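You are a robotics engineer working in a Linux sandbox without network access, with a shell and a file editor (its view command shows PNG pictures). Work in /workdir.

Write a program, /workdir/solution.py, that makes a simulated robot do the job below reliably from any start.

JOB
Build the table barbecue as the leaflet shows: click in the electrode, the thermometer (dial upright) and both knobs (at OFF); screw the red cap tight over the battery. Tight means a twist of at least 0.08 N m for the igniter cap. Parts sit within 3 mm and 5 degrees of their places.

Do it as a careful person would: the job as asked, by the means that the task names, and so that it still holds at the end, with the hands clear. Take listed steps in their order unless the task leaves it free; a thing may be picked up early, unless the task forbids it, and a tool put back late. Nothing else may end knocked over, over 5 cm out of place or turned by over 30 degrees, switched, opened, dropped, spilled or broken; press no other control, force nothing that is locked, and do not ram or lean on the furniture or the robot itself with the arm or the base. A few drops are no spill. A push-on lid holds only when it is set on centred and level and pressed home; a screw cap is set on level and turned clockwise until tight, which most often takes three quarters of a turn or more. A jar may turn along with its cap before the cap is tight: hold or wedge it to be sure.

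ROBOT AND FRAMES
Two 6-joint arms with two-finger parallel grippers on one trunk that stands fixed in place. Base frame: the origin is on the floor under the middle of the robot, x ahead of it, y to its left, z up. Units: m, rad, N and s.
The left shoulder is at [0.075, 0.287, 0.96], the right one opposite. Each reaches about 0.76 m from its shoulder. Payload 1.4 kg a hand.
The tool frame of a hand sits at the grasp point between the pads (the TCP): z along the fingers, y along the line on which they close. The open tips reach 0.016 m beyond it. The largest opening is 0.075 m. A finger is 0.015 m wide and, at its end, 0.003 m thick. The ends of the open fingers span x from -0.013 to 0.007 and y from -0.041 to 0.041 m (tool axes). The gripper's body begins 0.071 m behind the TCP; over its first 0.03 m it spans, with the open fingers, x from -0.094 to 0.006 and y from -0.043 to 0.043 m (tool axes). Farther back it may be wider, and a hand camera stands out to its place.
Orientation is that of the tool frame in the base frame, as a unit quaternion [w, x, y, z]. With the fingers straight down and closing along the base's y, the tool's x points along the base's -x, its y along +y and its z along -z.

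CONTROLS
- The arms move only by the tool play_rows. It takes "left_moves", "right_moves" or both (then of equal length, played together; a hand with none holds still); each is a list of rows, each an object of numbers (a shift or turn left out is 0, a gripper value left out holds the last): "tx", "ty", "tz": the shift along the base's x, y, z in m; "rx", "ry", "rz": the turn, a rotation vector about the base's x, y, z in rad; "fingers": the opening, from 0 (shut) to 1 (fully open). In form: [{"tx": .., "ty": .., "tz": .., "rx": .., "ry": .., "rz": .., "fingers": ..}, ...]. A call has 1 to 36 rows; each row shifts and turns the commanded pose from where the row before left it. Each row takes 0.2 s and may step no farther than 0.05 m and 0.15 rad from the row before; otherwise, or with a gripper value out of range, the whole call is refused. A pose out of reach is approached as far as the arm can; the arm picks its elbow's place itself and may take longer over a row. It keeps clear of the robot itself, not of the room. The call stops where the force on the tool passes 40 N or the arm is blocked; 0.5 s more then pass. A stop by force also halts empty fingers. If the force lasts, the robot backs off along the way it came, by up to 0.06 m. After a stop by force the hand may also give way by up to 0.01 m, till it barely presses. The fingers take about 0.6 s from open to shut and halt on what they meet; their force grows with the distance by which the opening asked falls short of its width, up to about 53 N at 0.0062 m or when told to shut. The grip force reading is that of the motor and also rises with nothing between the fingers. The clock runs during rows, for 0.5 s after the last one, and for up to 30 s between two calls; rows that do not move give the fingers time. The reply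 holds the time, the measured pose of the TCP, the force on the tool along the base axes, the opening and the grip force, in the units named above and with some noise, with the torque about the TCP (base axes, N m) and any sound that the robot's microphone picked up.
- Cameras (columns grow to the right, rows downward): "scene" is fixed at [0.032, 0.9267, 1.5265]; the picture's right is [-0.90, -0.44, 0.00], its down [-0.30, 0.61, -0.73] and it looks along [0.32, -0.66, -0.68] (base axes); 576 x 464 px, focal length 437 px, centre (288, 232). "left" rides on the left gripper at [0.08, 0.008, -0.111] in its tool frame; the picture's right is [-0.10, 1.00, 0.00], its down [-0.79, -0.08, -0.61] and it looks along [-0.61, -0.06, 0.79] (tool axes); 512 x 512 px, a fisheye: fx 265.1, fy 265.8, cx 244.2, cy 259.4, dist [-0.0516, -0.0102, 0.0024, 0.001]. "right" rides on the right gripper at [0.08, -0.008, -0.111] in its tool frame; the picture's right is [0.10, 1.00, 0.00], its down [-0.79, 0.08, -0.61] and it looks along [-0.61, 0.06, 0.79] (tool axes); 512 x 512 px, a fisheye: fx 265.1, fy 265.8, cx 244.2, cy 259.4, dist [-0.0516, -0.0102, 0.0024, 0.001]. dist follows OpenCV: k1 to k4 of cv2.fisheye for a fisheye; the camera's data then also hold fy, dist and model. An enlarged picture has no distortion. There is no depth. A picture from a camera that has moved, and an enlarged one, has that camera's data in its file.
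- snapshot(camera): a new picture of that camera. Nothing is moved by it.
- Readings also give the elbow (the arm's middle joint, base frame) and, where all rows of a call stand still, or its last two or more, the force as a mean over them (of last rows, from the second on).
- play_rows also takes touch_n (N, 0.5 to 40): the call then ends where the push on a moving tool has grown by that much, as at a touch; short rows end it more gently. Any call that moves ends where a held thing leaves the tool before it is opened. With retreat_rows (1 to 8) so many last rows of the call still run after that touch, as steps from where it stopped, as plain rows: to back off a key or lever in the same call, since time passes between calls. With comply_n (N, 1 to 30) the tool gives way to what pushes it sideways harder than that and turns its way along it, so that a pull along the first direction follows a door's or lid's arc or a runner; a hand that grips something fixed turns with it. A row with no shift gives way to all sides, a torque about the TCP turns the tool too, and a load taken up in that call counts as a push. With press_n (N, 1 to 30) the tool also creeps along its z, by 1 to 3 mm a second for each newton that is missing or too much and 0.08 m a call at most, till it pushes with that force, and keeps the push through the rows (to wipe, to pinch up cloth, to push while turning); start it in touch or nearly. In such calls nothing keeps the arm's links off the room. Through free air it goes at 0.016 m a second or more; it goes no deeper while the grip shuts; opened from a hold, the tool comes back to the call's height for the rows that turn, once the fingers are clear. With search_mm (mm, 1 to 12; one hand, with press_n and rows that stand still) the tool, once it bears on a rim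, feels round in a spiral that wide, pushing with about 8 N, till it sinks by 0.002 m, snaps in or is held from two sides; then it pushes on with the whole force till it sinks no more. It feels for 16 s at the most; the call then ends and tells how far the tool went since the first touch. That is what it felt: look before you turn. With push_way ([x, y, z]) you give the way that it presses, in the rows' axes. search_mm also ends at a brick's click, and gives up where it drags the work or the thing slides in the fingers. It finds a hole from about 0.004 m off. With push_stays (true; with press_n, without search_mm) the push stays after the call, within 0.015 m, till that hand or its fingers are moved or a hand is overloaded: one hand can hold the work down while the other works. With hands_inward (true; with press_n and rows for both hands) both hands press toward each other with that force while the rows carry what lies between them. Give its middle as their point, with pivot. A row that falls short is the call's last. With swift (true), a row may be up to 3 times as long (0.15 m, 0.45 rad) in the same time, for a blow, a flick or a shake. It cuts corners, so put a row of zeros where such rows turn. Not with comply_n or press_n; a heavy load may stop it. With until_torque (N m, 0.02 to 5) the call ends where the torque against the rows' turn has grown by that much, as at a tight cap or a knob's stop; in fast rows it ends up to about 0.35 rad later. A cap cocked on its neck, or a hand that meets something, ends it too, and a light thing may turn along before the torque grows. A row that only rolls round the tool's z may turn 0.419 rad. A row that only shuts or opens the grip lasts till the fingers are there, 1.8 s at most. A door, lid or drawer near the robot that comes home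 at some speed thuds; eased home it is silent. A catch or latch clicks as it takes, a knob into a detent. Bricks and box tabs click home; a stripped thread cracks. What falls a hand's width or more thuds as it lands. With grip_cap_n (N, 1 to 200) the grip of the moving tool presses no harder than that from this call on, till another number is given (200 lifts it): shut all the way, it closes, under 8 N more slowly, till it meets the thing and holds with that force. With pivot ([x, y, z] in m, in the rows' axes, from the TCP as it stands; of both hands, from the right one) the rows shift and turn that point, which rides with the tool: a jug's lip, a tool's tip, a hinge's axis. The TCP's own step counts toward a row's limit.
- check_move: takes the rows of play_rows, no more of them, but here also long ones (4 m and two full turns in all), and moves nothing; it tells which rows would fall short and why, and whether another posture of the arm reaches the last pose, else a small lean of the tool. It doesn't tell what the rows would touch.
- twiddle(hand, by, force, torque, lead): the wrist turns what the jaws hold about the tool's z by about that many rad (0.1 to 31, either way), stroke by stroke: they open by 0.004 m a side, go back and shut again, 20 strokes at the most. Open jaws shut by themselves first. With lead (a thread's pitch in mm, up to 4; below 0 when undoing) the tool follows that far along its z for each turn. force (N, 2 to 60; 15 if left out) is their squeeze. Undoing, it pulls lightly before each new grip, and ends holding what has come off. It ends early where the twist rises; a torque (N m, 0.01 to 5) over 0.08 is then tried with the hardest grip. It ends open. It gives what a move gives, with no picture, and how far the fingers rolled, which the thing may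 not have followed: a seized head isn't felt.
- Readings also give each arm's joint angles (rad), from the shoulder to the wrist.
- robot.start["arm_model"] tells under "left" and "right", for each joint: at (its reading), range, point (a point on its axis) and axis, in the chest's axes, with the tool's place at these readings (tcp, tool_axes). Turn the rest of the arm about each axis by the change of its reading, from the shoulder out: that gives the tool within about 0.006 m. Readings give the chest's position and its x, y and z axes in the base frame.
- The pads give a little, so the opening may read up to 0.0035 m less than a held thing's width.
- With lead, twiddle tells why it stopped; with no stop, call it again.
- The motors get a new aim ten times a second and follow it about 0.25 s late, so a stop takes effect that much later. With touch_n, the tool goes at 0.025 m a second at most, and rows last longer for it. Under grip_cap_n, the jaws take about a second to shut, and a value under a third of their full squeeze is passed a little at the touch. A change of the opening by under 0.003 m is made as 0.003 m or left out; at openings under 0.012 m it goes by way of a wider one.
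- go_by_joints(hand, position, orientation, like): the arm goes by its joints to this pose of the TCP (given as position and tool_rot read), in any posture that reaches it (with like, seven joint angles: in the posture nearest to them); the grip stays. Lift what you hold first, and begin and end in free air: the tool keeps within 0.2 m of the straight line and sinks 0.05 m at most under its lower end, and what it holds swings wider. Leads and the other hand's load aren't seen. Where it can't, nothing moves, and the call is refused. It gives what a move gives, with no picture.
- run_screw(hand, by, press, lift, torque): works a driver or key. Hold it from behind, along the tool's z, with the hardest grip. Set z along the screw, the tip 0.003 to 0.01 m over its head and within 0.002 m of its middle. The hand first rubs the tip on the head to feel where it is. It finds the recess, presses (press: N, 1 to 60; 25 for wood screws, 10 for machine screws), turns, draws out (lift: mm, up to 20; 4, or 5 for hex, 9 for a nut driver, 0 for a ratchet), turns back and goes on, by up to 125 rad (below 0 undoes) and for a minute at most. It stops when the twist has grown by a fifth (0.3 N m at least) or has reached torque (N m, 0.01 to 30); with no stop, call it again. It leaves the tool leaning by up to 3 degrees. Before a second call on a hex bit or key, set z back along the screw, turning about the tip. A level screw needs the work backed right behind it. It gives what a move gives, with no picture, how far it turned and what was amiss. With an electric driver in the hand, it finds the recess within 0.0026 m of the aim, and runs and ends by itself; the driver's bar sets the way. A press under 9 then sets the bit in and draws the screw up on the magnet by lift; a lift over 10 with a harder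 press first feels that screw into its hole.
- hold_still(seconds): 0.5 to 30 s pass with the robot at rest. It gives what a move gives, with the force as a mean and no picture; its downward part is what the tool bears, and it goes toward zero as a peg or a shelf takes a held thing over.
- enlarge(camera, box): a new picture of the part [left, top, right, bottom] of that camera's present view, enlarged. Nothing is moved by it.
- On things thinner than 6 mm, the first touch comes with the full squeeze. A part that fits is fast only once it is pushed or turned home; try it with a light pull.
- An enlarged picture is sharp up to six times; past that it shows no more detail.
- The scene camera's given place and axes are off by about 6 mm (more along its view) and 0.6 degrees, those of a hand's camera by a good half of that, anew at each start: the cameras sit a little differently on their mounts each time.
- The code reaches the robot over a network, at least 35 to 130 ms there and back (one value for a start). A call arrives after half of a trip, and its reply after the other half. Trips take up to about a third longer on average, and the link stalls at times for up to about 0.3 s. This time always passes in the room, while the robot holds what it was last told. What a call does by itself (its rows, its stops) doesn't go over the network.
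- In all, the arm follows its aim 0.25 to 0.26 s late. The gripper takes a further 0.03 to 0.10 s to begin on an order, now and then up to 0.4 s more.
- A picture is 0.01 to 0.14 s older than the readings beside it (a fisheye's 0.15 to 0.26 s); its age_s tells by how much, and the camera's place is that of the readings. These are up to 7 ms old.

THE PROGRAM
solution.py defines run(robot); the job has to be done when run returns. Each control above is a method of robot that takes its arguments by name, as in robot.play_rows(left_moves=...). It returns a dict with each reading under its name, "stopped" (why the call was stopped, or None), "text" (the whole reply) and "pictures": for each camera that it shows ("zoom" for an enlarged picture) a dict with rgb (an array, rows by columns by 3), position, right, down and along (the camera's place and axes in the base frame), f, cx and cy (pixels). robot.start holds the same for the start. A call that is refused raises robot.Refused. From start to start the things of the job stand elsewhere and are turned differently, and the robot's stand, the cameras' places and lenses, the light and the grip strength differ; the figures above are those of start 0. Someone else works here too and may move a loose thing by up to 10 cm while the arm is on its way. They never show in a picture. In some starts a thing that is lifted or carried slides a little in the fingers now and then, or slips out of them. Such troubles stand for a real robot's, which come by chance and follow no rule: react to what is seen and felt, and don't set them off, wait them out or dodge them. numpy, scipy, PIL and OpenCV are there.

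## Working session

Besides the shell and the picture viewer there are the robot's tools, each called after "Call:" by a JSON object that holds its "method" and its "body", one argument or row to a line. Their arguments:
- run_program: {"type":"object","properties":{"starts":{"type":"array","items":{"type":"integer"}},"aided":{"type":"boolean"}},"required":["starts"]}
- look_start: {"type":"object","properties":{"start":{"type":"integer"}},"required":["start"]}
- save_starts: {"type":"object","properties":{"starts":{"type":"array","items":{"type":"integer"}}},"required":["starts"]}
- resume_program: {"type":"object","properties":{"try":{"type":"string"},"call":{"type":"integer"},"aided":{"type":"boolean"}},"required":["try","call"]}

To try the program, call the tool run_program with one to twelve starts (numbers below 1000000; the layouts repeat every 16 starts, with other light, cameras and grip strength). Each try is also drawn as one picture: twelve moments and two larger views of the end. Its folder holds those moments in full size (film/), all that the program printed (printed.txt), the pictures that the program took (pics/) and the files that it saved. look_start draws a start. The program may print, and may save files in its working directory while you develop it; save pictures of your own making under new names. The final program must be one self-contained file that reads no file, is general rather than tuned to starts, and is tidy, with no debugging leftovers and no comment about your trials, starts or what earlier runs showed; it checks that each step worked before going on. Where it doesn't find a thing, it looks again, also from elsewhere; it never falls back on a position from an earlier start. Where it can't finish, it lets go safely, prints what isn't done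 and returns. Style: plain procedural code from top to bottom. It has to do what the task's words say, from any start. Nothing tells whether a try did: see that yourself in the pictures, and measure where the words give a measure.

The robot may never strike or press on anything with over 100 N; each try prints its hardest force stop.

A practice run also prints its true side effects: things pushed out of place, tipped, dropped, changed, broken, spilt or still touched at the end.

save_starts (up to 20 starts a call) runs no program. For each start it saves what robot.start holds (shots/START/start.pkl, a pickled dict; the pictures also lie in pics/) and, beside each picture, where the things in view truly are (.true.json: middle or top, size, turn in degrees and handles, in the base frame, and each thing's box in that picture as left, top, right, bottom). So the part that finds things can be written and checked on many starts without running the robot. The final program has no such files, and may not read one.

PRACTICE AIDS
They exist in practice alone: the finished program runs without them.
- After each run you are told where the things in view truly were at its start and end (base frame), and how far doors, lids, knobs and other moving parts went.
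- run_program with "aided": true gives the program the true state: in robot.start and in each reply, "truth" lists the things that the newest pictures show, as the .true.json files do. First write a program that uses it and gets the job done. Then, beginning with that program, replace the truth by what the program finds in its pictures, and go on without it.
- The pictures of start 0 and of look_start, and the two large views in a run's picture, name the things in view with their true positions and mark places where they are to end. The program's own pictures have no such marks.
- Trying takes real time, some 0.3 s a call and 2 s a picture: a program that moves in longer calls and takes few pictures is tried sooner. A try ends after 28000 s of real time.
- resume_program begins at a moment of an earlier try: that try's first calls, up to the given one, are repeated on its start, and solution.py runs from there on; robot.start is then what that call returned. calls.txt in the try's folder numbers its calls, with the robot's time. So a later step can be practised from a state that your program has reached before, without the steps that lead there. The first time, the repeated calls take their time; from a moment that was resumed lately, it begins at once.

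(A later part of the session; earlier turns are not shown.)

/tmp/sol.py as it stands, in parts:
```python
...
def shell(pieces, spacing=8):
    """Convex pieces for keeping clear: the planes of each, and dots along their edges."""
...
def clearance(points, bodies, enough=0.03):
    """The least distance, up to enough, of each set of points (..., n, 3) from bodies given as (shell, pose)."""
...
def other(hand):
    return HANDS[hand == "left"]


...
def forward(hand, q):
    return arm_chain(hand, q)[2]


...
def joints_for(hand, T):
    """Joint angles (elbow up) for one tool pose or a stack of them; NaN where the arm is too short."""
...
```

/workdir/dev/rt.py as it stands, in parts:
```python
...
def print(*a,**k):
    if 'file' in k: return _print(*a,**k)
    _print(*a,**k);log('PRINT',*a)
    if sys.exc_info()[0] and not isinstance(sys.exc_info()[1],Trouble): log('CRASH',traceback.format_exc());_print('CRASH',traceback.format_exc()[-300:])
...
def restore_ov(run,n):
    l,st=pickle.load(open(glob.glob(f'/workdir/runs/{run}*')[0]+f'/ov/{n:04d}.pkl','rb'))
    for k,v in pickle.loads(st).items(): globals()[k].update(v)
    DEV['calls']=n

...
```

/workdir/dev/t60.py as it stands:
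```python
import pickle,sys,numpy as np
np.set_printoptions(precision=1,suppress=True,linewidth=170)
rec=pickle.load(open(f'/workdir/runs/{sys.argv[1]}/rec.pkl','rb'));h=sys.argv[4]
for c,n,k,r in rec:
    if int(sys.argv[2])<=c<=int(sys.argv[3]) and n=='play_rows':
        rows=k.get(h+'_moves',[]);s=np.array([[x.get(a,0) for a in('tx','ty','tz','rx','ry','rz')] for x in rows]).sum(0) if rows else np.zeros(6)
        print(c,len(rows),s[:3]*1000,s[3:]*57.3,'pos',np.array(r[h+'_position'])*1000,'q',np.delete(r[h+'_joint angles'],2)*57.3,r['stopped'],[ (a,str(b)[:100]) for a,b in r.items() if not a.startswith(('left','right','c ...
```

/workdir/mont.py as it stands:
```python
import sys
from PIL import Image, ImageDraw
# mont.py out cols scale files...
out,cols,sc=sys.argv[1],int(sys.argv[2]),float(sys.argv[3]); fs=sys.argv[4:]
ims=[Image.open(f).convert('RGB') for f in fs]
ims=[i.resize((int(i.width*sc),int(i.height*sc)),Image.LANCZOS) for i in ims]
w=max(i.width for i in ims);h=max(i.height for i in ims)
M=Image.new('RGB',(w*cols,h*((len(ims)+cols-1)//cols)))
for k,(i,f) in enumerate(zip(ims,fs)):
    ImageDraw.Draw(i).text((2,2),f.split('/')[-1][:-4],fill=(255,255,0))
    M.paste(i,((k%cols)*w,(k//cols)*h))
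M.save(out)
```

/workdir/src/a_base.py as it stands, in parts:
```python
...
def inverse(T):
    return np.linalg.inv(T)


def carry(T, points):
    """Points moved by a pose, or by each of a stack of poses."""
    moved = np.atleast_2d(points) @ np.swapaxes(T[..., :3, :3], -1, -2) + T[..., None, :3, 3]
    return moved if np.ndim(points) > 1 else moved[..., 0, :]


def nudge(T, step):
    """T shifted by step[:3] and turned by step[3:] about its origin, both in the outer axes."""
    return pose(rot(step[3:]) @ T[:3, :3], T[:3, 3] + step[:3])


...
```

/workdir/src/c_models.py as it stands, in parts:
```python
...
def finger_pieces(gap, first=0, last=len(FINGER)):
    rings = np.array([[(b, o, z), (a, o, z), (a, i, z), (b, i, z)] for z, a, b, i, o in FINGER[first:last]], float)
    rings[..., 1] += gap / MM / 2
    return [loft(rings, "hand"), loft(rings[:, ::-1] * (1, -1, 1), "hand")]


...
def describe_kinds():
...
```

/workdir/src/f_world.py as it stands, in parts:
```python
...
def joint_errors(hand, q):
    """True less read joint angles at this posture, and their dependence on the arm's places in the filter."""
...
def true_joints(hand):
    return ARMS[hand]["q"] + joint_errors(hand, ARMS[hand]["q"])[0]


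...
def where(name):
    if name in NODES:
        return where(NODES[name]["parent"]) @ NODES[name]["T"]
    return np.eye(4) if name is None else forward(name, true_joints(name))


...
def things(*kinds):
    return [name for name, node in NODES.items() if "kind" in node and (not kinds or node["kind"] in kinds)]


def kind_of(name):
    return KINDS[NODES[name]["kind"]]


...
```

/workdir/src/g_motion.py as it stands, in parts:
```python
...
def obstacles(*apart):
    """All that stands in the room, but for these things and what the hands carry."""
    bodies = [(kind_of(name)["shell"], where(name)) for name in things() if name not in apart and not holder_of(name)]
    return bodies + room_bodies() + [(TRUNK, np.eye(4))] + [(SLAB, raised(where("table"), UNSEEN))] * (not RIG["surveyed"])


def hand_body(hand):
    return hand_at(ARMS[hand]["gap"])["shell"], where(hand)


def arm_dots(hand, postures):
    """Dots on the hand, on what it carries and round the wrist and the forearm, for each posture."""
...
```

```bash
cd /workdir && W=200 ./lg 050_start67 735 790 | grep -v "friction\|stand now\|cand" | head -50; echo; W=200 ./lg 050_start66 1236 1320 | grep -v "friction\|stand now\|cand" | head -120 | cut -c1-130
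```

```text
 735 1326 > [1.4 -0.4 -2.5] did [0.2 -0. -3.2] at [-2.1 0.6 26.5] F [-3. 1.1 -0.3] 
 736 1327 > [1.3 -0.4 -2.5] w [-0.6 0. 0.] did [0.6 -0.6 -3.5] at [-1.5 0. 23.] F [-0.4 0.2 0.3] 
 737 1328 > [0.8 -0. -2.5] w [-0.6 0. 0.] did [0.3 -0.2 -1.9] at [-1.2 -0.2 21.] F [-0.3 0.2 0.5] 
 738 1329 > [0. 0.1 -2.5] w [-0.6 0. 0.] did [0.5 -0.5 -2.1] at [-0.7 -0.8 18.9] F [-0.2 0.5 0.6] 
 739 1330 > [0. 0.5 -2.5] w [-0.6 0. 0.] did [0.6 0. -2.3] at [-0.1 -0.7 16.6] F [-0.1 0.1 0.7] 
 740 1332 > [0. 0.4 -2.5] w [-0.6 0. 0.] did [-1.2 0.2 -4.7] at [-1.4 -0.5 11.8] F [0.6 -0.8 0.3] 
 741 1333 > [0. 0.3 -2.5] w [-0.1 0. -0.] did [1.7 1.3 -0.2] at [0.3 0.8 11.6] F [-4.1 0.2 0.4] 
 742 1334 > [-0. -0. -2.5] w [-0.2 0. 0.] did [0.1 0.7 -1.4] at [0.4 1.5 10.2] F [-0.9 0.4 0.4] 
 743 1335 > [-0.3 -0.9 -2.5] w [-0.2 0. 0.] did [-1.3 -0.4 -4.5] at [-0.9 1. 5.8] F [-1.9 0.9 -0.1] 
 744 1336 > [0.3 -0.6 -2.5] w [-0.6 0. 0.] did [0.2 -0.9 -1.1] at [-0.7 0.2 4.7] F [-3.8 1.1 3.1] 
 745 1337 > [0. -0.1 -2.5] w [-0.6 0. -0.] did [0.9 -0. 0.2] at [0.2 0.2 4.9] F [-7.2 1.7 6.5] 
 746 1339 > [0. 0. 2.1] did [0.5 -0.2 0.4] at [0.7 -0. 5.2] F [1.9 0.5 0.8] 
 746 1339 lower 13 calls [0.8 -0.3 33.5] -> [0.7 -0. 5.2] rot [0.4 -0.3 -0.1]
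 747 1339 see firebox 747 W True 0.70 503 0.4 -0.5 0.3 |-0.1 -0.1 0.0
 747 1339 SEAT tent 2 believed -0.4 0.4 0.9 |0.2 0.5 -0.1 true [-0.4 1.5 0.] tilt 0 yaw -180
 747 1339 MAKE_FAST tent 2
 747 1339 LET_GO tent 2
 750 1344 CHECK_SEATED tent 2
 750 1344 CHECK_LAYER tent
 751 1344 see firebox 751 W True 0.78 595 0.1 -0.2 0.2 |-0.0 -0.0 0.0
 751 1344 see tent 2 751 W True 0.73 84 -0.4 -0.3 0.0 |0.1 -0.3 -0.2
 752 1344 see tent 2 752 Z True 0.65 84 -0.2 0.0 0.0 |0.0 -0.2 -0.0
 752 1344 SEAT tent 2 believed 0.2 -0.5 -0.0 |0.5 0.2 -0.1 true [-0.4 1.5 0.] tilt 0 yaw -180
 752 1344 SAVE put tent 2 real 1121
 752 1344 TRAVEL right [293. 88. 924.] tilt 17
 752 1344 TRAVEL left [220. 480. 970.] tilt 0
 755 1355 see firebox 755 W True 0.63 483 1.6 1.1 2.9 |0.2 -0.2 -0.0
 755 1355 see battery 755 W True 0.73 64 1.4 -0.1 -0.3 |-0.1 -0.1 -0.2
 755 1355 see stand 755 W True 0.83 46 -0.2 0.6 0.8 |-0.0 -0.1 0.1
 755 1355 TAKE tent 1 right cost 5.9
 755 1355 TRAVEL right [599. -61. 786.] tilt 40
 758 1360 see firebox 758 W True 0.64 130 -1.3 -0.9 -2.6 |-0.2 0.3 -0.0
 758 1360 see tent 1 758 W True 0.73 159 0.1 -0.4 0.5 |-0.1 0.0 -0.1
 759 1360 see tent 1 759 Z True 0.79 172 0.1 0.0 0.4 |-0.0 0.0 -0.0
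 759 1360 see tent 3 758 W True 0.62 188 0.2 -0.1 -0.1 |0.1 0.1 -0.1
 760 1362 > [-2.3 -0.1 1.3] did [-2.2 -0.2 0.9] at [0.4 -0.2 -0.6] F [4.4 2.3 -1.2] 
 760 1362 home_in 1 calls [2.7 0.1 -1.5] -> [0.4 -0.2 -0.6] rot [-0. 0. -0.1]
 762 1363 see tent 1 762 Z True 0.76 205 -0.8 -0.7 -0.7 |-0.1 0.2 -0.1
 763 1364 > [-0.1 1. -1.7] did [0. 0.7 -2.4] at [0.2 -0.6 -0.4] F [-4.5 -2. 0.9] 
 763 1364 home_in 1 calls [0.1 -1.2 2.] -> [0.2 -0.6 -0.4] rot [-0. -0. -0.1]
 764 1366 > [-0.1 0.3 -4.] did [0.7 0.2 -4.9] at [0.8 -0.3 6.7] F [-4.5 -2.1 1.] 
 765 1367 > [-0.5 0.2 -4.] did [-1. 0.2 -3.4] at [-0.1 -0.1 3.3] F [-1.4 -0.8 1.2] 
 766 1368 > [0.1 0.1 -3.8] w [-1. 0. -0.] did [-0.5 0.7 -4.5] at [-0.7 0.6 -1.1] F [-1.7 -0.3 0.9] 
 766 1368 lower 3 calls [0.2 -0.6 11.6] -> [-0.7 0.6 -1.1] rot [-0.2 0.3 -0.1]
 770 1373 see tent 1 770 Z True 0.56 194 -0.3 0.3 -0.2 |0.2 0.2 0.1
 770 1373 held 0.8 0.3 -0.8 |-0.2 0.2 0.1
 770 1373 SAVE took tent 1 real 1136
 770 1373 SET_DOWN tent 1 table [315. 105. 0.]
 770 1373 TRAVEL right [315. 100. 785.] tilt 40
 774 1383 see firebox 774 W False 0.34 132 0.0 0.0 0.0 |-0.0 0.0 0.0

1237 1991 see firebox 1237 W True 0.69 509 3.1 -2.2 1.5 |-0.1 -0.2 -0.3
1237 1991 see knob 2 1237 W True 0.56 215 0.0 0.1 -0.0 |0.0 -0.1 -0.1
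1237 1991 SEAT knob 2 believed -5.5 -0.5 59.1 |0.2 0.0 -0.4 true [-5.6 -0.8 56.5] tilt 0 yaw 0
1239 1994 see firebox 1239 W True 0.69 444 0.9 1.4 2.7 |0.3 -0.2 -0.0
1240 1994 see knob 2 1240 Z True 0.53 231 -0.1 -0.1 0.1 |-0.0 -0.0 0.1
1240 1994 SEAT knob 2 believed 1.5 -1.7 25.9 |0.2 -0.4 -0.3 true [1.4 -0.9 23.5] tilt 0 yaw 0
1241 1996 > [1.6 1.5 3.9] did [2.6 1. 4.5] at [1. -0.7 0.4] F [0.5 0.4 -1.8] 
1241 1996 home_in 1 calls [-1.7 -1.6 -4.1] -> [1. -0.7 0.4] rot [0.2 -0.4 -0.3]
1242 1996 see firebox 1242 W True 0.69 458 0.2 -0.9 -0.5 |-0.1 0.1 -0.1
1242 1996 see knob 2 1242 W True 0.59 225 -0.4 -0.3 0.1 |0.0 -0.1 -0.0
1242 1996 SEAT knob 2 believed 0.3 0.4 30.8 |0.5 0.3 -0.3 true [-0.5 1.1 28.5] tilt 0 yaw 0
1242 1996 home_in 0 calls [0.4 -0.3 0.8] -> [0.4 -0.3 0.8] rot [0.3 -0.5 -0.3]
1244 1998 see firebox 1244 W True 0.68 428 0.2 0.3 0.6 |0.1 -0.0 -0.0
1245 1998 see knob 2 1245 Z True 0.56 231 -0.0 -0.0 0.0 |0.0 -0.0 0.1
1245 1998 SEAT knob 2 believed 1.2 -0.5 20.8 |0.1 0.3 0.3 true [0.4 0.1 18.5] tilt 0 yaw 0
1246 2000 > [0.4 1.1 -3.] did [2.5 2.3 -2.] at [2. 1.1 1.2] F [-2.7 -3.7 0.] 
1247 2001 > [-1.7 -0.9 -1.] did [-0.7 1.2 0.6] at [1.4 2.3 1.9] F [0.1 0.6 -0.5] 
1248 2002 > [-1.2 -2.1 -1.6] did [-3.2 -4.1 -3.5] at [-1.8 -1.8 -1.6] F [1.9 3.3 -0.5] 
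1248 2002 home_in 3 calls [-0.5 -1.2 3.3] -> [-1.8 -1.8 -1.6] rot [-0.1 0.2 0.4]
1249 2002 see firebox 1249 W True 0.67 414 -0.2 1.3 1.4 |0.2 -0.0 0.1
1249 2002 see knob 2 1249 W True 0.52 217 1.9 1.1 -0.1 |3.8 -6.0 0.1
1249 2002 SEAT knob 2 believed 1.5 0.2 14.7 |5.9 3.4 0.4 true [2.4 -1. 12.5] tilt 0 yaw 0
1250 2005 > [-0.2 1.4 2.5] w [20.9 -2.2 1.1] did [-4.8 -8.1 7.1] at [-4.5 -9.6 4.3] F [-0.4 -0.4 0.6] 
1251 2006 > [4.3 9.1 -4.1] w [2.7 0. -0.] did [1.1 2.4 -11.2] at [-3.4 -7.2 -6.9] F [-0.5 -0.9 -0.5] 
1252 2008 > [3.3 6.9 6.6] w [-3.4 0. -0.] did [7.4 11.8 17.] at [3.9 4.6 10.1] F [-0.8 -1.8 -0.1] 
1252 2008 home_in 3 calls [0.2 -1.5 -2.8] -> [3.9 4.6 10.1] rot [1.6 -1.5 -0.1]
1253 2008 see firebox 1253 W True 0.68 451 -0.1 0.6 0.9 |0.0 -0.0 0.1
1253 2008 see knob 2 1253 W True 0.56 220 0.2 0.1 -0.1 |-0.0 0.1 0.0
1253 2008 SEAT knob 2 believed -4.3 4.3 26.7 |1.4 1.5 -0.2 true [-2.5 2.1 24.5] tilt 5 yaw 0
1254 2009 > [-4. -4.1 -8.7] did [-3.2 -3.2 -7.7] at [1. 1.1 1.5] F [-0.9 -2.1 -0.3] 
1255 2011 > [-0.8 -0.9 -1.2] w [2.3 0. -0.] did [-0.7 0.5 -1.3] at [0.2 1.6 0.2] F [0.4 0.2 -0.2] 
1256 2012 > [-0.2 -1.2 -0.1] did [0.1 0.3 -2.] at [0.3 1.9 -1.8] F [1. 1.4 -0.1] 
1256 2012 home_in 3 calls [4.2 4.4 9.2] -> [0.3 1.9 -1.8] rot [0.2 -0.4 -0.]
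1257 2012 see firebox 1257 W True 0.67 417 -0.0 1.6 2.1 |0.2 -0.1 0.1
1257 2012 see knob 2 1257 W True 0.56 219 0.1 0.0 -0.0 |-0.0 0.0 0.0
1257 2012 SEAT knob 2 believed -0.9 0.5 14.0 |0.3 -0.1 -0.1 true [0.4 -0.9 10.5] tilt 7 yaw 0
1258 2014 > [-0.4 -0.8 3.2] did [0.2 0.8 3.6] at [0.7 1.6 0.1] F [1.6 2.1 -0.7] 
1259 2015 > [-0.5 -1.3 -0.1] did [0.1 -0.9 -0.5] at [0.8 0.8 -0.4] F [1.7 1.8 -0.8] 
1260 2016 > [-0.6 -0.6 0.3] did [-2.6 -1.7 2.4] at [-1.9 -0.9 2.] F [0.5 1.2 -0.3] 
1260 2016 home_in 3 calls [0.5 0.9 -3.5] -> [-1.9 -0.9 2.] rot [-0.6 0.2 -0.1]
1261 2017 > [1.1 0.6 -2.5] w [-3.4 0. -0.] did [5.4 7.2 14.7] at [3.5 6.3 38.2] F [-1.6 -1.3 10.7] 
1262 2018 > [0. 0. 15.2] did [-4.3 -5. -2.7] at [-0.8 1.3 35.5] F [1.6 2.5 -0.3] 
1262 2018 lower 2 calls [-1.9 -0.9 23.5] -> [-0.8 1.3 35.5] rot [0.9 -0.7 -0.1]
1263 2018 see firebox 1263 W True 0.66 451 0.8 2.9 4.3 |0.4 -0.2 0.1
1264 2018 see knob 2 1264 Z True 0.53 230 -1.7 -1.0 0.3 |-3.4 5.8 -0.0
1264 2018 SEAT knob 2 believed 1.3 -2.9 28.6 |-5.3 -2.9 -0.2 true [1.4 -2.9 24.5] tilt 6 yaw 0
1265 2020 > [0. 0. 3.] did [-1.2 -1. 2.2] F [2.5 4.4 -0.2] 
1266 2020 see firebox 1266 W True 0.68 450 -0.2 0.0 0.1 |-0.0 0.0 0.0
1267 2020 see knob 2 1267 Z True 0.54 230 -0.1 -0.0 0.0 |-0.1 0.1 0.1
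1267 2020 SEAT knob 2 believed 2.3 -4.0 30.7 |-5.4 -2.9 -0.2 true [2.4 -4. 26.5] tilt 6 yaw 0
1268 2023 > [3.8 2.3 -12.5] w [-18.4 2.2 -1.] did [-7.1 -14.4 -10.5] at [-11.1 -16.9 2.7] F [-2.4 -2.4 5.] 
1269 2024 > [10.6 16.1 -2.5] w [-2.4 0. 0.] did [13.2 16.4 -1.] at [2.1 -0.5 1.6] F [-2.7 -4.5 0.1] 
1270 2025 > [-1.8 0.4 -1.4] did [-1.9 2. -1.8] at [0.2 1.5 -0.2] F [0.4 1.2 0.7] 
1270 2025 home_in 3 calls [-4. -2.5 13.1] -> [0.2 1.5 -0.2] rot [-0.1 -0.5 0.2]
1271 2025 see firebox 1271 W True 0.66 418 1.1 -0.0 1.5 |0.1 -0.1 -0.1
1271 2025 see knob 2 1271 W True 0.54 224 -0.1 -0.1 0.0 |0.1 -0.1 -0.0
1271 2025 SEAT knob 2 believed -1.5 -0.7 16.2 |0.5 -0.1 0.3 true [-2.5 0.1 14.5] tilt 0 yaw 1
1272 2027 > [0.6 -1.2 1.] did [1.1 -1.2 -1.] at [0.3 0.2 -2.3] F [-0.8 -1.3 -0.3] 
1273 2028 > [-0.3 -0.2 1.9] did [0.4 1.2 2.3] at [0.8 1.4 0.] F [-1.6 -1.7 -1.1] 
1274 2030 > [-0.6 -1.1 -0.] did [0.1 -0.3 -0.8] at [0.8 1.2 -0.8] F [-1.4 -1.9 -1.2] 
1274 2030 home_in 3 calls [-0.7 1.5 -1.3] -> [0.8 1.2 -0.8] rot [0. -0.5 0.1]
1275 2030 see firebox 1275 W True 0.69 421 0.2 -1.2 -0.8 |-0.1 0.1 -0.1
1275 2030 see knob 2 1275 W True 0.54 225 -0.0 -0.0 -0.0 |0.0 -0.1 0.0
1275 2030 SEAT knob 2 believed -1.9 0.7 17.2 |0.6 0.1 0.2 true [-2.5 1.1 15.5] tilt 0 yaw 0
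1276 2031 > [-0.5 -1.5 0.2] did [-1.8 -1.2 -1.1] at [-1.2 0.7 -1.4] F [2.1 4.4 -0.1] 
1277 2033 > [0.9 -0.5 1.1] did [0.7 -2. 0.9] at [-0.5 -1.3 -0.4] F [2.9 4.3 -0.2] 
1278 2034 > [0.4 1. 0.3] did [-0.3 0.2 -0.3] at [-0.8 -1.1 -0.7] F [0.1 1.9 0.1] 
1278 2034 home_in 3 calls [0.7 1.9 -0.2] -> [-0.8 -1.1 -0.7] rot [-0.1 -0.5 0.2]
1279 2034 see firebox 1279 W True 0.66 416 -0.4 1.7 1.4 |0.2 -0.0 0.1
1279 2034 see knob 2 1279 W True 0.57 217 1.8 1.1 -0.0 |3.7 -6.1 0.1
1279 2034 SEAT knob 2 believed 1.1 1.3 15.7 |6.6 3.2 0.1 true [1.4 0.1 13.5] tilt 0 yaw 0
1280 2036 > [-1.1 0.9 1.5] w [23.8 -3. 1.1] did [-11. -8.6 4.5] at [-9.7 -9.7 2.8] F [0.6 1.2 0.2] 
1281 2038 > [9.2 9.2 -2.6] did [10.8 12.5 4.4] at [1.2 2.8 7.2] F [-1.1 -1.4 0.4] 
1282 2039 > [-1.1 -2.6 -6.8] did [-2.1 -0.1 -6.2] at [-1. 2.7 1.] F [-0.8 0.9 4.9] 
1282 2039 home_in 3 calls [1.3 -1.1 -1.8] -> [-1. 2.7 1.] rot [0.6 0. -0.]
1283 2040 > [0.6 -1.6 -2.5] did [0.3 -0. -1.1] at [-0.7 2.7 21.4] F [-1.9 -0.2 6.9] 
1284 2041 > [0.4 -1.4 -2.5] did [-0.9 -0.9 -0.6] at [-1.6 1.8 20.8] F [-4. -2.4 9.4] 
1285 2042 > [0. 0. -2.5] did [0.1 -0.7 -0.8] at [-1.4 1.1 20.] F [-4.6 -3.7 8.2] 
1286 2043 > [0. 0. 3.] did [1.2 0.8 1.8] at [-0.2 1.9 21.8] F [-2.3 -0.9 5.4] 
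1286 2043 lower 4 calls [-1. 2.7 22.5] -> [-0.2 1.9 21.8] rot [1. 0.4 -0.1]
1287 2043 see firebox 1287 W True 0.66 420 0.7 2.2 3.7 |0.3 -0.2 0.1
1288 2043 see knob 2 1288 Z True 0.54 235 -1.6 -0.9 0.3 |-3.4 5.7 0.2
1288 2043 SEAT knob 2 believed 0.3 -2.2 15.2 |-6.3 -2.6 -0.1 true [1.4 -2.9 11.5] tilt 7 yaw 0
1289 2046 > [0. 0. 3.] did [2.6 -1.1 -0.6] F [-1.3 -1.3 0.7] 
1290 2046 see firebox 1290 W True 0.66 421 0.9 -0.6 0.8 |-0.0 -0.1 -0.1
1291 2046 see knob 2 1291 Z True 0.54 231 -0.0 -0.0 0.0 |-0.0 0.1 0.1
1291 2046 SEAT knob 2 believed 1.9 0.2 14.0 |-6.5 -2.7 -0.2 true [2.3 -0.4 10.5] tilt 7 yaw 0
1292 2048 > [-0.2 1.8 3.4] w [-21.1 3.2 -1.] did [6.8 8.4 34.2] at [7. 6.5 30.6] F [-0.2 1.3 11.8] 
1293 2050 > [-6.6 -6.2 -29.1] w [5.1 0. -1.] did [-20.8 -28.5 -40.2] at [-13.8 -21.9 -9.6] F [-8.1 -7. 30.2] 
1294 2051 > [13.1 20.8 9.1] w [-5.4 -1.7 1.1] did [-1.6 -2.3 -6.6] at [-15.4 -24.3 -16.2] F [-7.4 -7.4 14.3] 
1294 2051 home_in 3 calls [0.2 -1.9 -3.5] -> [-15.4 -24.3 -16.2] rot [-6. 3.7 0.8]
1295 2051 see firebox 1295 W True 0.66 366 -1.1 1.1 0.1 |0.2 0.1 0.0
1295 2051 see knob 2 1295 W True 0.56 222 -0.0 -0.0 0.1 |-0.0 0.1 0.0
1295 2051 SEAT knob 2 believed 24.7 -15.2 1.3 |-3.7 -6.1 0.7 true [23.1 -13.8 -1.5] tilt 5 yaw 5
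1296 2054 > [14. 23.8 15.5] w [-5.5 0. 1.] did [3.9 6. 0.6] at [-10.8 -19.1 -15.7] F [-4.4 -6. 9.6] 
1297 2055 > [10.2 18.1 14.9] w [-3.7 0. 0.] did [-0.2 -0.2 -1.] at [-10.9 -19.3 -16.7] F [-9.9 -14.6 0.2] 
1298 2057 > [10.4 18.3 15.9] w [-4.6 0. 0.] did [0. 1.7 1.4] at [-10.9 -17.6 -15.4] F [-7. -10.3 2.8] 
1298 2057 home_in 3 calls [-14.7 -25.1 -16.3] -> [-10.9 -17.6 -15.4] rot [-4.2 3.3 0.2]
1299 2057 see firebox 1299 W True 0.65 384 1.1 1.6 2.7 |0.4 -0.1 -0.1
1299 2057 see knob 2 1299 W True 0.56 223 -0.1 -0.0 0.1 |-0.0 0.0 0.0
1299 2057 SEAT knob 2 believed 18.6 -12.0 0.4 |-3.6 -4.6 0.3 true [18.2 -11.7 -1.5] tilt 4 yaw 5
1300 2059 > [11.1 17.9 16.3] w [-4.5 0. 0.] did [9. 24. 7.2] at [-2.6 5.2 -10.] F [-9.5 -13.3 -4.2] 
1301 2060 > [2.5 -4.9 9.5] w [0. 1.7 0.] did [-2.3 -0.2 0.2] at [-4.9 5. -9.7] F [-2.7 -1.8 -3.9] 
1302 2062 > [4.7 -4.7 9.2] w [0. 0. 1.] did [4.7 -3.4 13.3] at [-0.2 1.5 3.5] F [2.8 4.3 -0.4] 
1302 2062 home_in 3 calls [-11.6 -18.9 -17.1] -> [-0.2 1.5 3.5] rot [1.8 -0. -0.1]
1303 2062 see firebox 1303 W True 0.63 305 14.1 14.0 1.7 |0.1 -0.1 -2.7
1303 2062 see knob 2 1303 W True 0.57 220 -0.1 -0.1 0.1 |-0.0 0.1 0.0
1303 2062 SEAT knob 2 believed 18.3 -10.0 19.9 |-0.1 1.6 2.6 true [18.8 -11.3 19.5] tilt 0 yaw 6
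1304 2064 > [9.9 17.2 -2.2] w [12.8 2.6 2.] did [10.4 17.1 5.1] at [-0.1 -1. 7.4] F [-0.6 -1.6 0.4] 
1305 2066 > [0.1 0.9 -7.1] did [-1.3 -2.5 -11.3] at [-1.4 -3.5 -3.8] F [-2.6 -4.2 0.7] 
1306 2067 > [1.3 3.3 3.6] did [0.5 0.9 0.5] at [-0.9 -2.6 -3.3] F [-2.2 -4.3 -0.5] 
1306 2067 home_in 3 calls [-10.5 -18.1 2.4] -> [-0.9 -2.6 -3.3] rot [-0.2 0.2 -0.2]
1307 2068 > [0.5 1.5 -2.5] did [0.5 1.8 -1.1] at [-0.4 -0.7 17.1] F [-2.6 -4.4 0.4] 
1308 2069 > [0.3 0.4 -2.5] did [-0.3 1.1 -0.8] at [-0.8 0.4 16.3] F [-1.6 -2.2 0.5] 
1309 2070 > [0. -0. -2.5] did [0.4 0.7 -3.6] at [-0.4 1.1 12.7] F [0. 0.1 0.9] 
1310 2071 > [0.2 -0.7 -2.5] did [2.6 -1.9 -2.5] at [2.3 -0.8 10.2] F [-1.5 -3.3 0.] 
1311 2072 > [-1.4 0.5 -2.5] did [-0.5 1.5 -1.2] at [1.7 0.7 9.] F [-1.5 -2.5 0.] 
1312 2074 > [-1. -0.4 -2.5] did [-1. -0.4 -4.5] at [0.8 0.3 4.6] F [1.2 0.7 1.5] 
1313 2075 > [-0.5 -0.2 -2.5] did [-0.2 0.5 0.6] at [0.5 0.8 5.1] F [-1.5 -2.4 2.5] 
1314 2076 > [-0. -0. -2.5] did [0.5 1.6 1.] at [1. 2.4 6.2] F [-1. -0.8 6.2] 
```

```bash
cd /workdir && python dev/t60.py 050_start67 767 778 right; W=200 ./lg 050_start67 770 780 | grep -v "friction\|stand now\|cand" | head -20; cat > dev/t73.py <<'E'
import sys
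exec(open('/workdir/dev/rt.py').read())
describe_kinds();run,n,h=sys.argv[1],int(sys.argv[2]),sys.argv[3];restore_ov(run,n)
rec=pickle.load(open(f'/workdir/runs/{run}/rec.pkl','rb'))
T=forward(h,ARMS[h]['q'])
for c,nm,k,r in rec:
    if n<c<=int(sys.argv[4]) and nm=='play_rows' and k.get(h+'_moves'):
        out=[]
        for x in k[h+'_moves']:
            s=np.array([x.get(a,0) for a in('tx','ty','tz','rx','ry','rz')],float);T=nudge(T,s);q=joints_for(h,T);q=q+joint_errors(h,q)[0]
            d=arm_dots(h,[q])[0];b=obstacles();cl=clearance(d[:,None],b,.1);i=cl.argmin()
            print(c,T[:3,3]/MM,'q',q/DEG,'clear %.0f'%(cl[i]/MM),'at',d[i]/MM,'tool',carry(inverse(forward(h,q)),d[i])/MM)
E
python dev/t73.py 050_start67 770 right 773
```

```text
767 2 [0 0 0] [0. 0. 0.] pos [608.6 -64.1 743.1] q [ 25.2  69.7  53.2  25.2 101.6  18. ] None []
768 5 [-0.8 -0.4 26.9] [-0.   0.1 -0. ] pos [605.9 -65.1 762.6] q [ 25.2  67.1  53.7  27.7 101.6  18. ] None []
769 4 [ 2.4  1.4 12.1] [ 0.3 -0.5  0.1] pos [608.8 -64.2 776.4] q [ 25.2  66.   52.9  28.8 101.5  18. ] None []
771 7 [ -2.1  -1.  112.5] [-0.  0.  0.] pos [608.8 -63.9 888.6] q [ 25.2  62.2  34.7  50.7 101.5  17.9] None []
772 21 [-285.6  145.3   -0.1] [ 8.4  5.3 84.9] pos [320.1  76.7 888.8] q [ 48.8  28.9  92.3  33.4  64.  -31.5] None []
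773 9 [   3.4    1.6 -119. ] [ 0.1  0.1 -0.1] pos [324.8  81.  774.7] q [ 48.7  41.4 100.9  11.6  63.9 -31.7] None []
775 5 [  0.2  -0.3 -22.8] [ 0.1 -0.2  0. ] pos [324.7  79.9 750.8] q [ 48.6  44.5 102.    7.2  63.8 -31.7] None []
776 3 [ 1.4  1.6 -0.9] [ 0.1 -0.1  0. ] pos [325.4  80.7 749.9] q [ 48.6  44.8 101.8   7.1  63.8 -31.7] None []
777 3 [ 0.2  0.1 -1.9] [-0.1  0.1 -0. ] pos [325.3  81.  748.7] q [ 48.6  45.1 101.7   6.8  63.7 -31.7] None []
778 3 [ 0.1 -0.  -1.9] [-0.1  0.1 -0. ] pos [326.   82.5 748.3] q [ 48.6  45.4 101.4   6.9  63.4 -31.7] None []
 770 1373 see tent 1 770 Z True 0.56 194 -0.3 0.3 -0.2 |0.2 0.2 0.1
 770 1373 held 0.8 0.3 -0.8 |-0.2 0.2 0.1
 770 1373 SAVE took tent 1 real 1136
 770 1373 SET_DOWN tent 1 table [315. 105. 0.]
 770 1373 TRAVEL right [315. 100. 785.] tilt 40
 774 1383 see firebox 774 W False 0.34 132 0.0 0.0 0.0 |-0.0 0.0 0.0
 774 1383 see firebox 774 W False 0.46 145 0.0 0.0 0.0 |-0.0 0.0 0.0
 774 1383 see tent 1 774 W True 0.62 147 0.1 -0.0 -0.1 |-0.1 0.1 -0.3
 774 1383 home_in 0 calls [0.2 0.8 -0.] -> [0.2 0.8 -0.] rot [-0.1 0.1 -0.]
 776 1388 > [0.3 0.4 -2.] did [0.2 0.5 -1.4] at [-0.3 -0.1 12.7] F [-1.9 -2.1 0.4] 
 777 1390 > [0.2 0.1 -2.] did [0.2 0.3 -0.9] at [-0.1 0.2 11.8] F [-1.4 -1.8 1.5] 
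 778 1391 > [0.1 -0.1 -2.] did [0.4 1.8 -0.2] at [0.2 2. 11.6] F [-2.5 -2.9 3.9] 
 779 1392 > [-0. -0. -2.] did [0. 1.1 -0.] at [0.2 3.1 11.6] F [-1.9 -3.8 7.6] 
 780 1393 > [0. 0. 3.5] did [-0.6 -0.5 -0.1] at [-0.4 2.6 11.5] F [1.3 1.4 -0.7] 
 780 1393 lower 5 calls [-0.5 -0.6 14.1] -> [-0.4 2.6 11.5] rot [0.8 0.4 0.3]
 780 1393 LET_GO tent 1
771 [575.6 -60.5 807.7] q [ 24.6  67.   48.8  25.8 102.3  15.1] clear 24 at [681.2 -40.9 791.3] tool [-50.6  10.7  63.4]
771 [576.6 -60.  828.7] q [ 24.6  66.2  45.6  29.8 102.3  15.1] clear 22 at [682.5 -40.3 812.4] tool [-50.6  10.7  63.4]
771 [576.4 -60.1 849.9] q [ 24.6  65.3  42.5  33.8 102.3  15.1] clear 23 at [682.7 -40.2 833.6] tool [-50.6  10.7  63.4]
771 [575.1 -60.7 871.2] q [ 24.6  64.4  39.3  37.8 102.3  15.1] clear 29 at [682.4 -47.8 854.9] tool [-50.6   3.6  63.4]
771 [572.5 -61.9 892.4] q [ 24.6  63.6  36.2  41.8 102.3  15.1] clear 37 at [680.9 -55.9 876.2] tool [-50.6  -3.6  63.4]
771 [571.5 -62.4 899.4] q [ 24.6  63.3  35.1  43.2 102.3  15.1] clear 40 at [679.9 -56.3 883.3] tool [-50.6  -3.6  63.4]
771 [571.5 -62.4 899.4] q [ 24.6  63.3  35.1  43.2 102.3  15.1] clear 40 at [679.9 -56.3 883.3] tool [-50.6  -3.6  63.4]
772 [564.  -52.  899.8] q [ 25.4  61.6  38.2  41.5 100.1  12.7] clear 44 at [675.7 -61.  883.4] tool [-50.6 -25.   63.4]
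772 [552.2 -39.3 900.1] q [26.6 59.9 41.1 40.6 98.2 10.1] clear 54 at [664.7 -41.1 882.9] tool [-50.6 -25.   63.4]
772 [539.9 -27.2 900.4] q [27.9 58.3 44.  39.7 96.2  7.5] clear 41 at [637.2  25.8 886.9] tool [-53.7  25.   59.7]
772 [527.1 -15.7 900.6] q [29.1 56.6 46.9 38.8 94.3  4.8] clear 29 at [620.5  43.3 886.3] tool [-53.7  25.   59.7]
772 [513.8  -4.7 900.8] q [30.4 54.9 49.8 37.9 92.3  2.2] clear 23 at [602.7  59.8 881.1] tool [-50.6  25.   63.4]
772 [500.1   5.7 901. ] q [31.6 53.2 52.7 37.  90.3 -0.4] clear 23 at [584.3  75.4 880.7] tool [-50.6  25.   63.4]
772 [485.9  15.5 901.1] q [32.9 51.5 55.7 36.1 88.4 -3. ] clear 23 at [565.1  90.1 880.5] tool [-50.6  25.   63.4]
772 [471.3  24.6 901.2] q [34.1 49.8 58.6 35.1 86.4 -5.6] clear 23 at [549.8  98.3 880.5] tool [-50.6  17.9  63.4]
772 [456.4  33.2 901.3] q [35.4 48.1 61.5 34.2 84.4 -8.2] clear 23 at [544.8  96.2 880.6] tool [-50.6  -3.6  63.4]
772 [441.1  41.1 901.3] q [ 36.6  46.4  64.5  33.3  82.5 -10.8] clear 23 at [541.4  95.6 880.8] tool [-50.6 -25.   63.4]
772 [425.5  48.3 901.3] q [ 37.9  44.7  67.4  32.3  80.5 -13.4] clear 23 at [481.5 138.3 880.7] tool [-50.6  25.   63.4]
772 [409.5  54.9 901.2] q [ 39.1  43.   70.4  31.4  78.6 -16. ] clear 23 at [459.3 147.7 881. ] tool [-50.6  25.   63.4]
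772 [393.3  60.9 901.1] q [ 40.4  41.3  73.3  30.5  76.6 -18.6] clear 24 at [455.7 146.2 881.5] tool [-50.6   3.6  63.4]
772 [376.8  66.2 900.9] q [ 41.6  39.6  76.3  29.5  74.6 -21.2] clear 24 at [453.2 146.7 882. ] tool [-50.6 -17.9  63.4]
772 [360.2  70.8 900.7] q [ 42.9  37.9  79.2  28.6  72.7 -23.8] clear 34 at [433.1 138.7 883.1] tool [-38.7 -25.   53.4]
772 [343.3  74.7 900.4] q [ 44.1  36.1  82.2  27.6  70.7 -26.4] clear 42 at [408.1 131.7 884. ] tool [-26.8 -25.   43.4]
772 [326.2  78.  900.1] q [ 45.4  34.4  85.2  26.7  68.7 -29. ] clear 45 at [392.5 169.3 884. ] tool [-50.6 -25.   63.4]
772 [309.   80.5 899.8] q [ 46.6  32.7  88.1  25.8  66.8 -31.6] clear 50 at [362.1 176.1 884.8] tool [-50.6 -17.9  63.4]
772 [291.7  82.4 899.4] q [ 47.9  31.   91.1  24.8  64.8 -34.2] clear 59 at [349.   98.9 893.2] tool [  6.5 -29.3   4.7]
772 [285.9  82.9 899.3] q [ 48.3  30.4  92.1  24.5  64.2 -35. ] clear 65 at [343.1 100.4 893.2] tool [  6.5 -29.3   4.7]
772 [285.9  82.9 899.3] q [ 48.3  30.4  92.1  24.5  64.2 -35. ] clear 65 at [343.1 100.4 893.2] tool [  6.5 -29.3   4.7]
773 [289.7  85.  878.4] q [ 48.1  32.9  93.2  21.   64.  -35.1] clear 59 at [349.3  96.3 888.9] tool [ -0.5 -32.  -12. ]
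773 [291.1  86.6 857. ] q [ 48.1  35.2  94.9  17.1  64.  -35.1] clear 49 at [362.2  74.3 884.1] tool [  6.2 -43.7 -40. ]
773 [291.7  87.2 835.7] q [ 48.1  37.5  96.5  13.1  64.  -35.1] clear 43 at [344.5  36.9 828.6] tool [ 56.6 -25.  -39.1]
773 [291.5  87.  814.6] q [ 48.1  39.9  98.1   9.2  64.  -35.1] clear 42 at [366.3  57.6 860.3] tool [  6.  -48.2 -65. ]
773 [290.4  85.7 793.9] q [ 48.1  42.2  99.8   5.3  64.  -35.1] clear 42 at [342.4  34.5 786.4] tool [ 56.6 -25.  -39.1]
773 [289.2  84.4 780.3] q [ 48.1  43.7 100.8   2.6  64.  -35.1] clear 37 at [338.3 -32.  820.8] tool [  74.  -22. -118.]
773 [289.2  84.4 780.3] q [ 48.1  43.7 100.8   2.6  64.  -35.1] clear 37 at [338.3 -32.  820.8] tool [  74.  -22. -118.]
773 [289.2  84.4 780.3] q [ 48.1  43.7 100.8   2.6  64.  -35.1] clear 37 at [338.3 -32.  820.8] tool [  74.  -22. -118.]
773 [289.2  84.4 780.3] q [ 48.1  43.7 100.8   2.6  64.  -35.1] clear 37 at [338.3 -32.  820.8] tool [  74.  -22. -118.]
```

```bash
cd /workdir && W=170 ./lg 050_start65 1335 1400 | grep -v "friction\|stand now\|cand" | head -64;  W=170 ./lg 050_start67 1598 1640 | grep -v "friction\|stand now\|cand" | head -34
```

```text
1335 2428 > [1.1 -0.3 -2.] did [3.2 2.1 -0.5] at [1.4 2.6 14.7] F [-2.7 -1.1 -4.] 
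1336 2429 > [-0. -0. -2.] did [-0.3 -1.2 -3.1] at [1.1 1.4 11.6] F [-1.2 -0.9 -3.9] 
1337 2430 > [-0.7 -0.8 -2.] did [0.3 0.4 -1.1] at [1.4 1.8 10.4] F [-0.8 -0.5 -3.9] 
1338 2431 > [-0.8 -1.1 -2.] did [0.2 -0.2 -0.9] at [1.6 1.7 9.5] F [-1.4 -0.4 -3.] 
1339 2432 > [-0.9 -0.8 -2.] did [-0.4 0.1 -0.7] at [1.2 1.8 8.8] F [-0.3 0.2 -2.7] 
1340 2434 > [-0. 0. -2.] did [1.4 0.8 -1.1] at [2.5 2.5 7.7] F [-2.7 -1.5 -2.7] 
1341 2435 > [-1.5 0. -2.] w [-0.3 0. 0.] did [0.3 0.7 -0.1] at [2.8 3.3 7.6] F [-1.1 -0.5 -1.8] 
1342 2436 > [-0. 0. -2.] w [-0.1 0. 0.] did [2. 1.8 -0.1] at [4.8 5. 7.4] F [-3. -1.6 -1.2] 
1343 2437 > [0. 0. 5.9] did [-0.7 -0.3 3.5] at [4.1 4.7 10.9] F [1.9 1.1 -6.6] 
1343 2437 lower 9 calls [-1.8 0.5 15.2] -> [4.1 4.7 10.9] rot [0.8 -0.4 -0.1]
1343 2437 LET_GO hood
1347 2442 see hood 1347 W True 0.57 142 0.1 -0.6 -0.6 |-0.0 0.2 0.8
1348 2442 see hood 1348 W True 0.58 141 0.2 0.1 0.0 |0.0 0.0 0.0
1348 2442 SAVE down hood real 2052
1348 2442 TAKE hood left cost 2.2
1348 2442 TRAVEL left [469. 524. 871.] tilt 44
1352 2448 see firebox 1352 W True 0.74 316 -1.4 0.1 -1.6 |0.1 0.1 -0.2
1352 2448 see hood 1352 W True 0.60 166 -1.7 -0.7 -0.3 |-0.1 0.1 -0.0
1353 2448 see hood 1353 W True 0.61 166 -0.1 0.0 0.0 |-0.0 0.0 -0.0
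1353 2448 home_in 0 calls [0.9 -0.8 4.] -> [0.9 -0.8 4.] rot [-1.1 -0.1 0.1]
1355 2450 see hood 1355 W True 0.59 160 -2.1 3.5 -2.4 |0.6 0.4 0.0
1356 2452 > [-5.8 8.2 -21.1] w [0. 5.3 -0.] did [-1.4 1.7 -2.1] at [4.6 -6.9 20.1] F [-4.5 4.5 26.2] 
1357 2453 > [-4.4 6.5 -19.1] w [0. 4.9 -2.1] did [-2.4 1.9 -6.5] at [2.2 -4.9 13.6] F [-5.7 6.9 36.4] 
1358 2454 > [-2.1 4.7 -12.9] w [0. 3.5 -2.2] did [5. -7.3 6.4] at [7.1 -12.2 19.9] F [-0.5 2.3 9.9] 
1358 2454 home_in 3 calls [6.1 -8.6 22.2] -> [7.1 -12.2 19.9] rot [-5.8 -1.6 1.8]
1358 2454 TROUBLE take something is in the hand's way
1358 2454 PRINT hood: something is in the hand's way
1358 2454 RECOVER hood
1358 2454 BACK_OFF left
1362 2459 TRAVEL left [510. 247. 985.] tilt 11
1364 2463 see firebox 1364 W True 0.65 649 0.1 1.5 -0.1 |0.2 -0.0 0.0
1364 2463 see stand 1364 W True 0.78 102 -0.3 0.6 -0.6 |0.0 0.0 -0.0
1364 2463 CHECK_LAYER grate
1365 2463 see firebox 1365 W True 0.66 666 0.0 0.0 -0.0 |0.0 -0.0 0.0
1365 2463 see grate 1 1365 W True 0.56 947 -0.2 -0.2 -0.1 |0.0 0.0 0.1
1365 2463 see grate 2 1365 W True 0.59 851 -0.3 -0.2 0.3 |-0.1 0.0 -0.0
1365 2463 TAKE hood left cost 2.4
1365 2463 TRAVEL left [468. 524. 871.] tilt 48
1368 2472 see firebox 1368 W True 0.72 248 -1.2 -0.1 -1.5 |0.1 0.0 -0.2
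1368 2472 see hood 1368 W True 0.59 159 0.3 -1.4 -0.3 |-0.1 0.1 -0.1
1369 2472 see hood 1369 W True 0.59 159 -0.0 -0.1 0.0 |-0.0 0.0 -0.0
1369 2472 home_in 0 calls [1. 2. -0.1] -> [1. 2. -0.1] rot [-0. 0.2 -0.]
1371 2474 see hood 1371 W True 0.53 134 0.4 -3.1 0.6 |-0.4 -0.1 -0.2
1371 2474 home_in 0 calls [-0.3 -0.4 -2.] -> [-0.3 -0.4 -2.] rot [0.2 -0.2 -0.1]
1372 2476 > [0.2 0.2 -4.] did [0.2 -1.4 -3.9] at [-0.1 -1.8 6.1] F [-0.4 0.2 1.3] 
1373 2477 > [0.1 1.1 -4.] did [-0.1 -1.4 -4.1] at [-0.2 -3.2 2.1] F [-1.9 -2.2 0.8] 
1374 2478 > [0.1 1.7 -2.6] w [-0.6 0. -0.] did [-1.5 0.6 -3.5] at [-1.7 -2.5 -1.5] F [-0.4 -0.5 0.9] 
1374 2478 lower 3 calls [-0.3 -0.4 10.] -> [-1.7 -2.5 -1.5] rot [-1. 0.8 0.4]
1378 2482 see hood 1378 W True 0.52 141 1.2 -0.4 -0.4 |0.2 -0.6 -0.1
1378 2482 held -4.5 -0.3 -0.5 |0.3 -1.0 0.5
1378 2482 SAVE took hood real 2082
1378 2482 FEED_IN hood roll 0
1378 2482 TRAVEL left [562. 247. 1000.] tilt 48
1381 2493 see hood 1381 W True 0.54 139 -0.3 -0.0 -0.2 |-0.1 0.3 -0.0
1381 2493 SEAT hood believed -3.4 -8.9 54.2 |-2.6 3.1 -1.9 true [-1. -8.5 40.] tilt 5 yaw -2
1383 2495 see hood 1383 W True 0.54 141 -0.1 -0.1 -0.1 |-0.1 0.1 -0.1
1383 2495 SEAT hood believed -3.5 -1.1 23.6 |-0.3 0.6 0.9 true [-3. -2.5 19.] tilt 0 yaw 1
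1384 2497 > [1.1 -3.3 -0.6] w [0. -0.9 -0.6] did [2. -2.9 0.2] at [0.8 0.6 0.8] F [-3.1 0.6 -5.7] 
1384 2497 home_in 1 calls [-1.2 3.5 0.6] -> [0.8 0.6 0.8] rot [0. 0.4 0.2]
1385 2497 see hood 1385 W True 0.55 138 -0.1 -0.0 -0.1 |-0.0 0.1 -0.0
1385 2497 SEAT hood believed -0.6 0.8 23.8 |-0.4 -0.0 0.2 true [0. -0.5 21.] tilt 0 yaw 0
1385 2497 home_in 0 calls [0.8 0.6 0.8] -> [0.8 0.6 0.8] rot [-0. 0.4 0.2]
1387 2499 see hood 1387 W True 0.55 137 -0.0 -0.1 -0.1 |-0.1 0.0 -0.0
1387 2499 SEAT hood believed 1.7 -2.7 14.4 |-0.4 -0.1 -0.3 true [0. -3.5 12.] tilt 0 yaw 0
1598 2568 see firebox 1598 W True 0.64 158 -1.8 1.4 -3.0 |0.4 0.2 -0.2
1598 2568 see hood 1598 W True 0.58 129 3.6 -0.4 0.2 |0.0 0.0 0.3
1599 2568 see hood 1599 W True 0.57 129 -0.0 0.0 0.0 |-0.0 0.0 0.0
1599 2568 SAVE down hood real 2066
1599 2568 TAKE hood left cost 2.1
1599 2568 TRAVEL left [447. 496. 871.] tilt 42
1603 2574 see firebox 1603 W True 0.68 365 -1.0 2.0 -3.3 |0.4 0.1 -0.1
1603 2574 see hood 1603 W True 0.62 170 -1.8 0.1 0.1 |0.0 0.1 0.0
1604 2574 see hood 1604 W True 0.60 170 -0.2 0.1 0.2 |0.1 0.0 -0.1
1605 2576 > [-0.9 0. -4.2] w [0. 1.7 -0.] did [-1.5 2.1 -1.1] at [-0.6 2.1 3.4] F [-1. 4.2 8.3] 
1605 2576 home_in 1 calls [0.9 -0. 4.5] -> [-0.6 2.1 3.4] rot [-1.3 0.6 1.1]
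1607 2578 see hood 1607 W True 0.59 166 -2.8 -1.3 -1.5 |0.1 0.6 -0.1
1608 2579 > [-3.7 8.2 -19.9] w [0. 3.8 -0.] did [-1.8 0.6 -3.6] at [2.2 -8. 17.4] F [-3.1 5.3 30.1] 
1609 2581 > [-2.1 7.6 -16.5] w [-4. 4. -2.3] did [-3.3 2.4 -3.6] at [-1.2 -5.6 13.8] F [-3.9 9.7 37.4] 
1610 2582 > [1.1 5.3 -13.2] w [0. 3.1 -2.] did [6.4 -9.1 5.3] at [5.3 -14.7 19.1] F [-0.4 0.1 6.2] 
1610 2582 home_in 3 calls [3.9 -8.6 21.] -> [5.3 -14.7 19.1] rot [-4.8 -1.2 1.7]
1610 2582 TROUBLE take something is in the hand's way
1610 2582 PRINT hood: something is in the hand's way
1610 2582 RECOVER hood
1610 2582 BACK_OFF left
1614 2587 TRAVEL left [494. 219. 984.] tilt 17
1616 2590 see firebox 1616 W True 0.61 628 -0.2 0.9 -0.2 |0.1 0.0 0.0
1616 2590 see stand 1616 W True 0.70 119 0.0 0.6 -0.0 |0.0 0.0 0.1
1616 2590 CHECK_LAYER grate
1617 2590 see firebox 1617 W True 0.60 621 -0.0 -0.0 0.0 |0.0 -0.0 -0.0
1617 2590 see grate 1 1617 W True 0.65 861 -0.0 0.4 0.2 |-0.0 0.0 -0.1
1617 2590 see grate 2 1617 W True 0.58 877 -0.1 0.3 -0.3 |0.0 0.0 -0.0
1617 2590 TAKE hood left cost 2.3
1617 2590 TRAVEL left [445. 496. 871.] tilt 46
1620 2598 see firebox 1620 W True 0.71 311 -1.5 1.0 -2.9 |0.4 0.1 -0.2
1620 2598 see hood 1620 W True 0.60 157 1.9 -6.9 0.2 |-0.1 0.2 -0.3
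1621 2598 see hood 1621 W True 0.58 156 -0.0 0.1 0.0 |0.0 0.1 -0.0
1622 2600 > [1.2 -3.9 -0.2] did [1.5 -2.4 -1.7] at [0.2 1.6 -1.5] F [-0.9 0.1 0.3] 
1622 2600 home_in 1 calls [-1.3 4.1 0.2] -> [0.2 1.6 -1.5] rot [-0.3 -0.8 -0.2]
```

```bash
cd /workdir && cat > dev/t74.py <<'E'
import sys
exec(open('/workdir/dev/rt.py').read())
describe_kinds()
def dense(gap,sp=3):
    f=finger_pieces(gap,0,3)+finger_pieces(gap,2,5)+finger_pieces(gap,4)
    return shell(f+WRIST_PIECES,sp)['dots']
for n in map(int,sys.argv[3:]):
    restore_ov(sys.argv[1],n);h=sys.argv[2];g=ARMS[h]['gap'];T=where(h);q=true_joints(h)
    d=np.vstack([carry(T,dense(g)),arm_dots(h,[q])[0]])
    print(n,'q',q/DEG,'gap',g,'tcp',T[:3,3]/MM,'axes',(T[:3,:3].T*10).round(0).tolist())
    for nm,b in [(x,(kind_of(x)['shell'],where(x))) for x in things()]+[('trunk',(TRUNK,np.eye(4))),('other',hand_body(other(h)))]:
        c=clearance(d[:,None],[b],.1);k=c.argmin()
        if c[k]<.04: print('   ',nm,'%.0f'%(c[k]/MM),'tool',carry(inverse(T),d[k])/MM,'in thing',carry(inverse(b[1]),d[k])/MM)
E
python dev/t74.py 050_start67 left 1604 1607 1621; python dev/t74.py 050_start65 left 1353 1355 1371;  python mont.py v/a.png 3 0.75 runs/050_start67/ov/1604.png runs/050_start67/ov/1607.png runs/050_start67/ov/1621.png
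```

```text
1604 q [-40.3  54.7  56.8  71.1  45.9 -18.8] gap 0.0427 tcp [446.4 496.1 875.5] axes [[-9.0, -4.0, -2.0], [-2.0, 7.0, -7.0], [4.0, -6.0, -7.0]]
    hood 2 tool [ 4.5 23.5 16. ] in thing [  3.1   3.4 108.2]
1607 q [-39.7  53.6  60.4  68.5  44.1 -18.5] gap 0.0418 tcp [447.8 486.3 872.3] axes [[-9.0, -4.0, -2.0], [-2.0, 7.0, -7.0], [4.0, -6.0, -7.0]]
    hood -1 tool [ 4.5 23.1 16. ] in thing [  3.9  14.4 105.1]
1621 q [-40.9  42.5  79.6  47.4  44.4 -11.9] gap 0.0436 tcp [446.4 493.1 871.7] axes [[-8.0, -5.0, -3.0], [-2.0, 7.0, -6.0], [6.0, -5.0, -7.0]]
    hood 3 tool [ 4.5 21.8 16. ] in thing [  0.6  -0.7 105.6]
1353 q [-42.9  51.9  60.9  65.8  45.3 -19. ] gap 0.0427 tcp [469.5 523.2 875.3] axes [[-8.0, -5.0, -3.0], [-2.0, 7.0, -7.0], [5.0, -5.0, -7.0]]
    hood 2 tool [ 4.5 23.6 16. ] in thing [  1.4   3.5 107.8]
1355 q [-43.4  51.4  64.3  62.2  41.  -17.7] gap 0.0419 tcp [473.2 517.7 872.6] axes [[-8.0, -5.0, -3.0], [-2.0, 7.0, -7.0], [5.0, -5.0, -7.0]]
    hood -1 tool [ 4.5 23.2 16. ] in thing [ -1.5  12.1 105.1]
1371 q [-43.9  42.3  84.8  38.5  43.1 -11.2] gap 0.0433 tcp [468.4 520.6 851.8] axes [[-8.0, -5.0, -4.0], [-2.0, 7.0, -6.0], [6.0, -4.0, -7.0]]
    hood -0 tool [ 6.5 21.9  8.4] in thing [ 5.6  2.5 90.1]
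```

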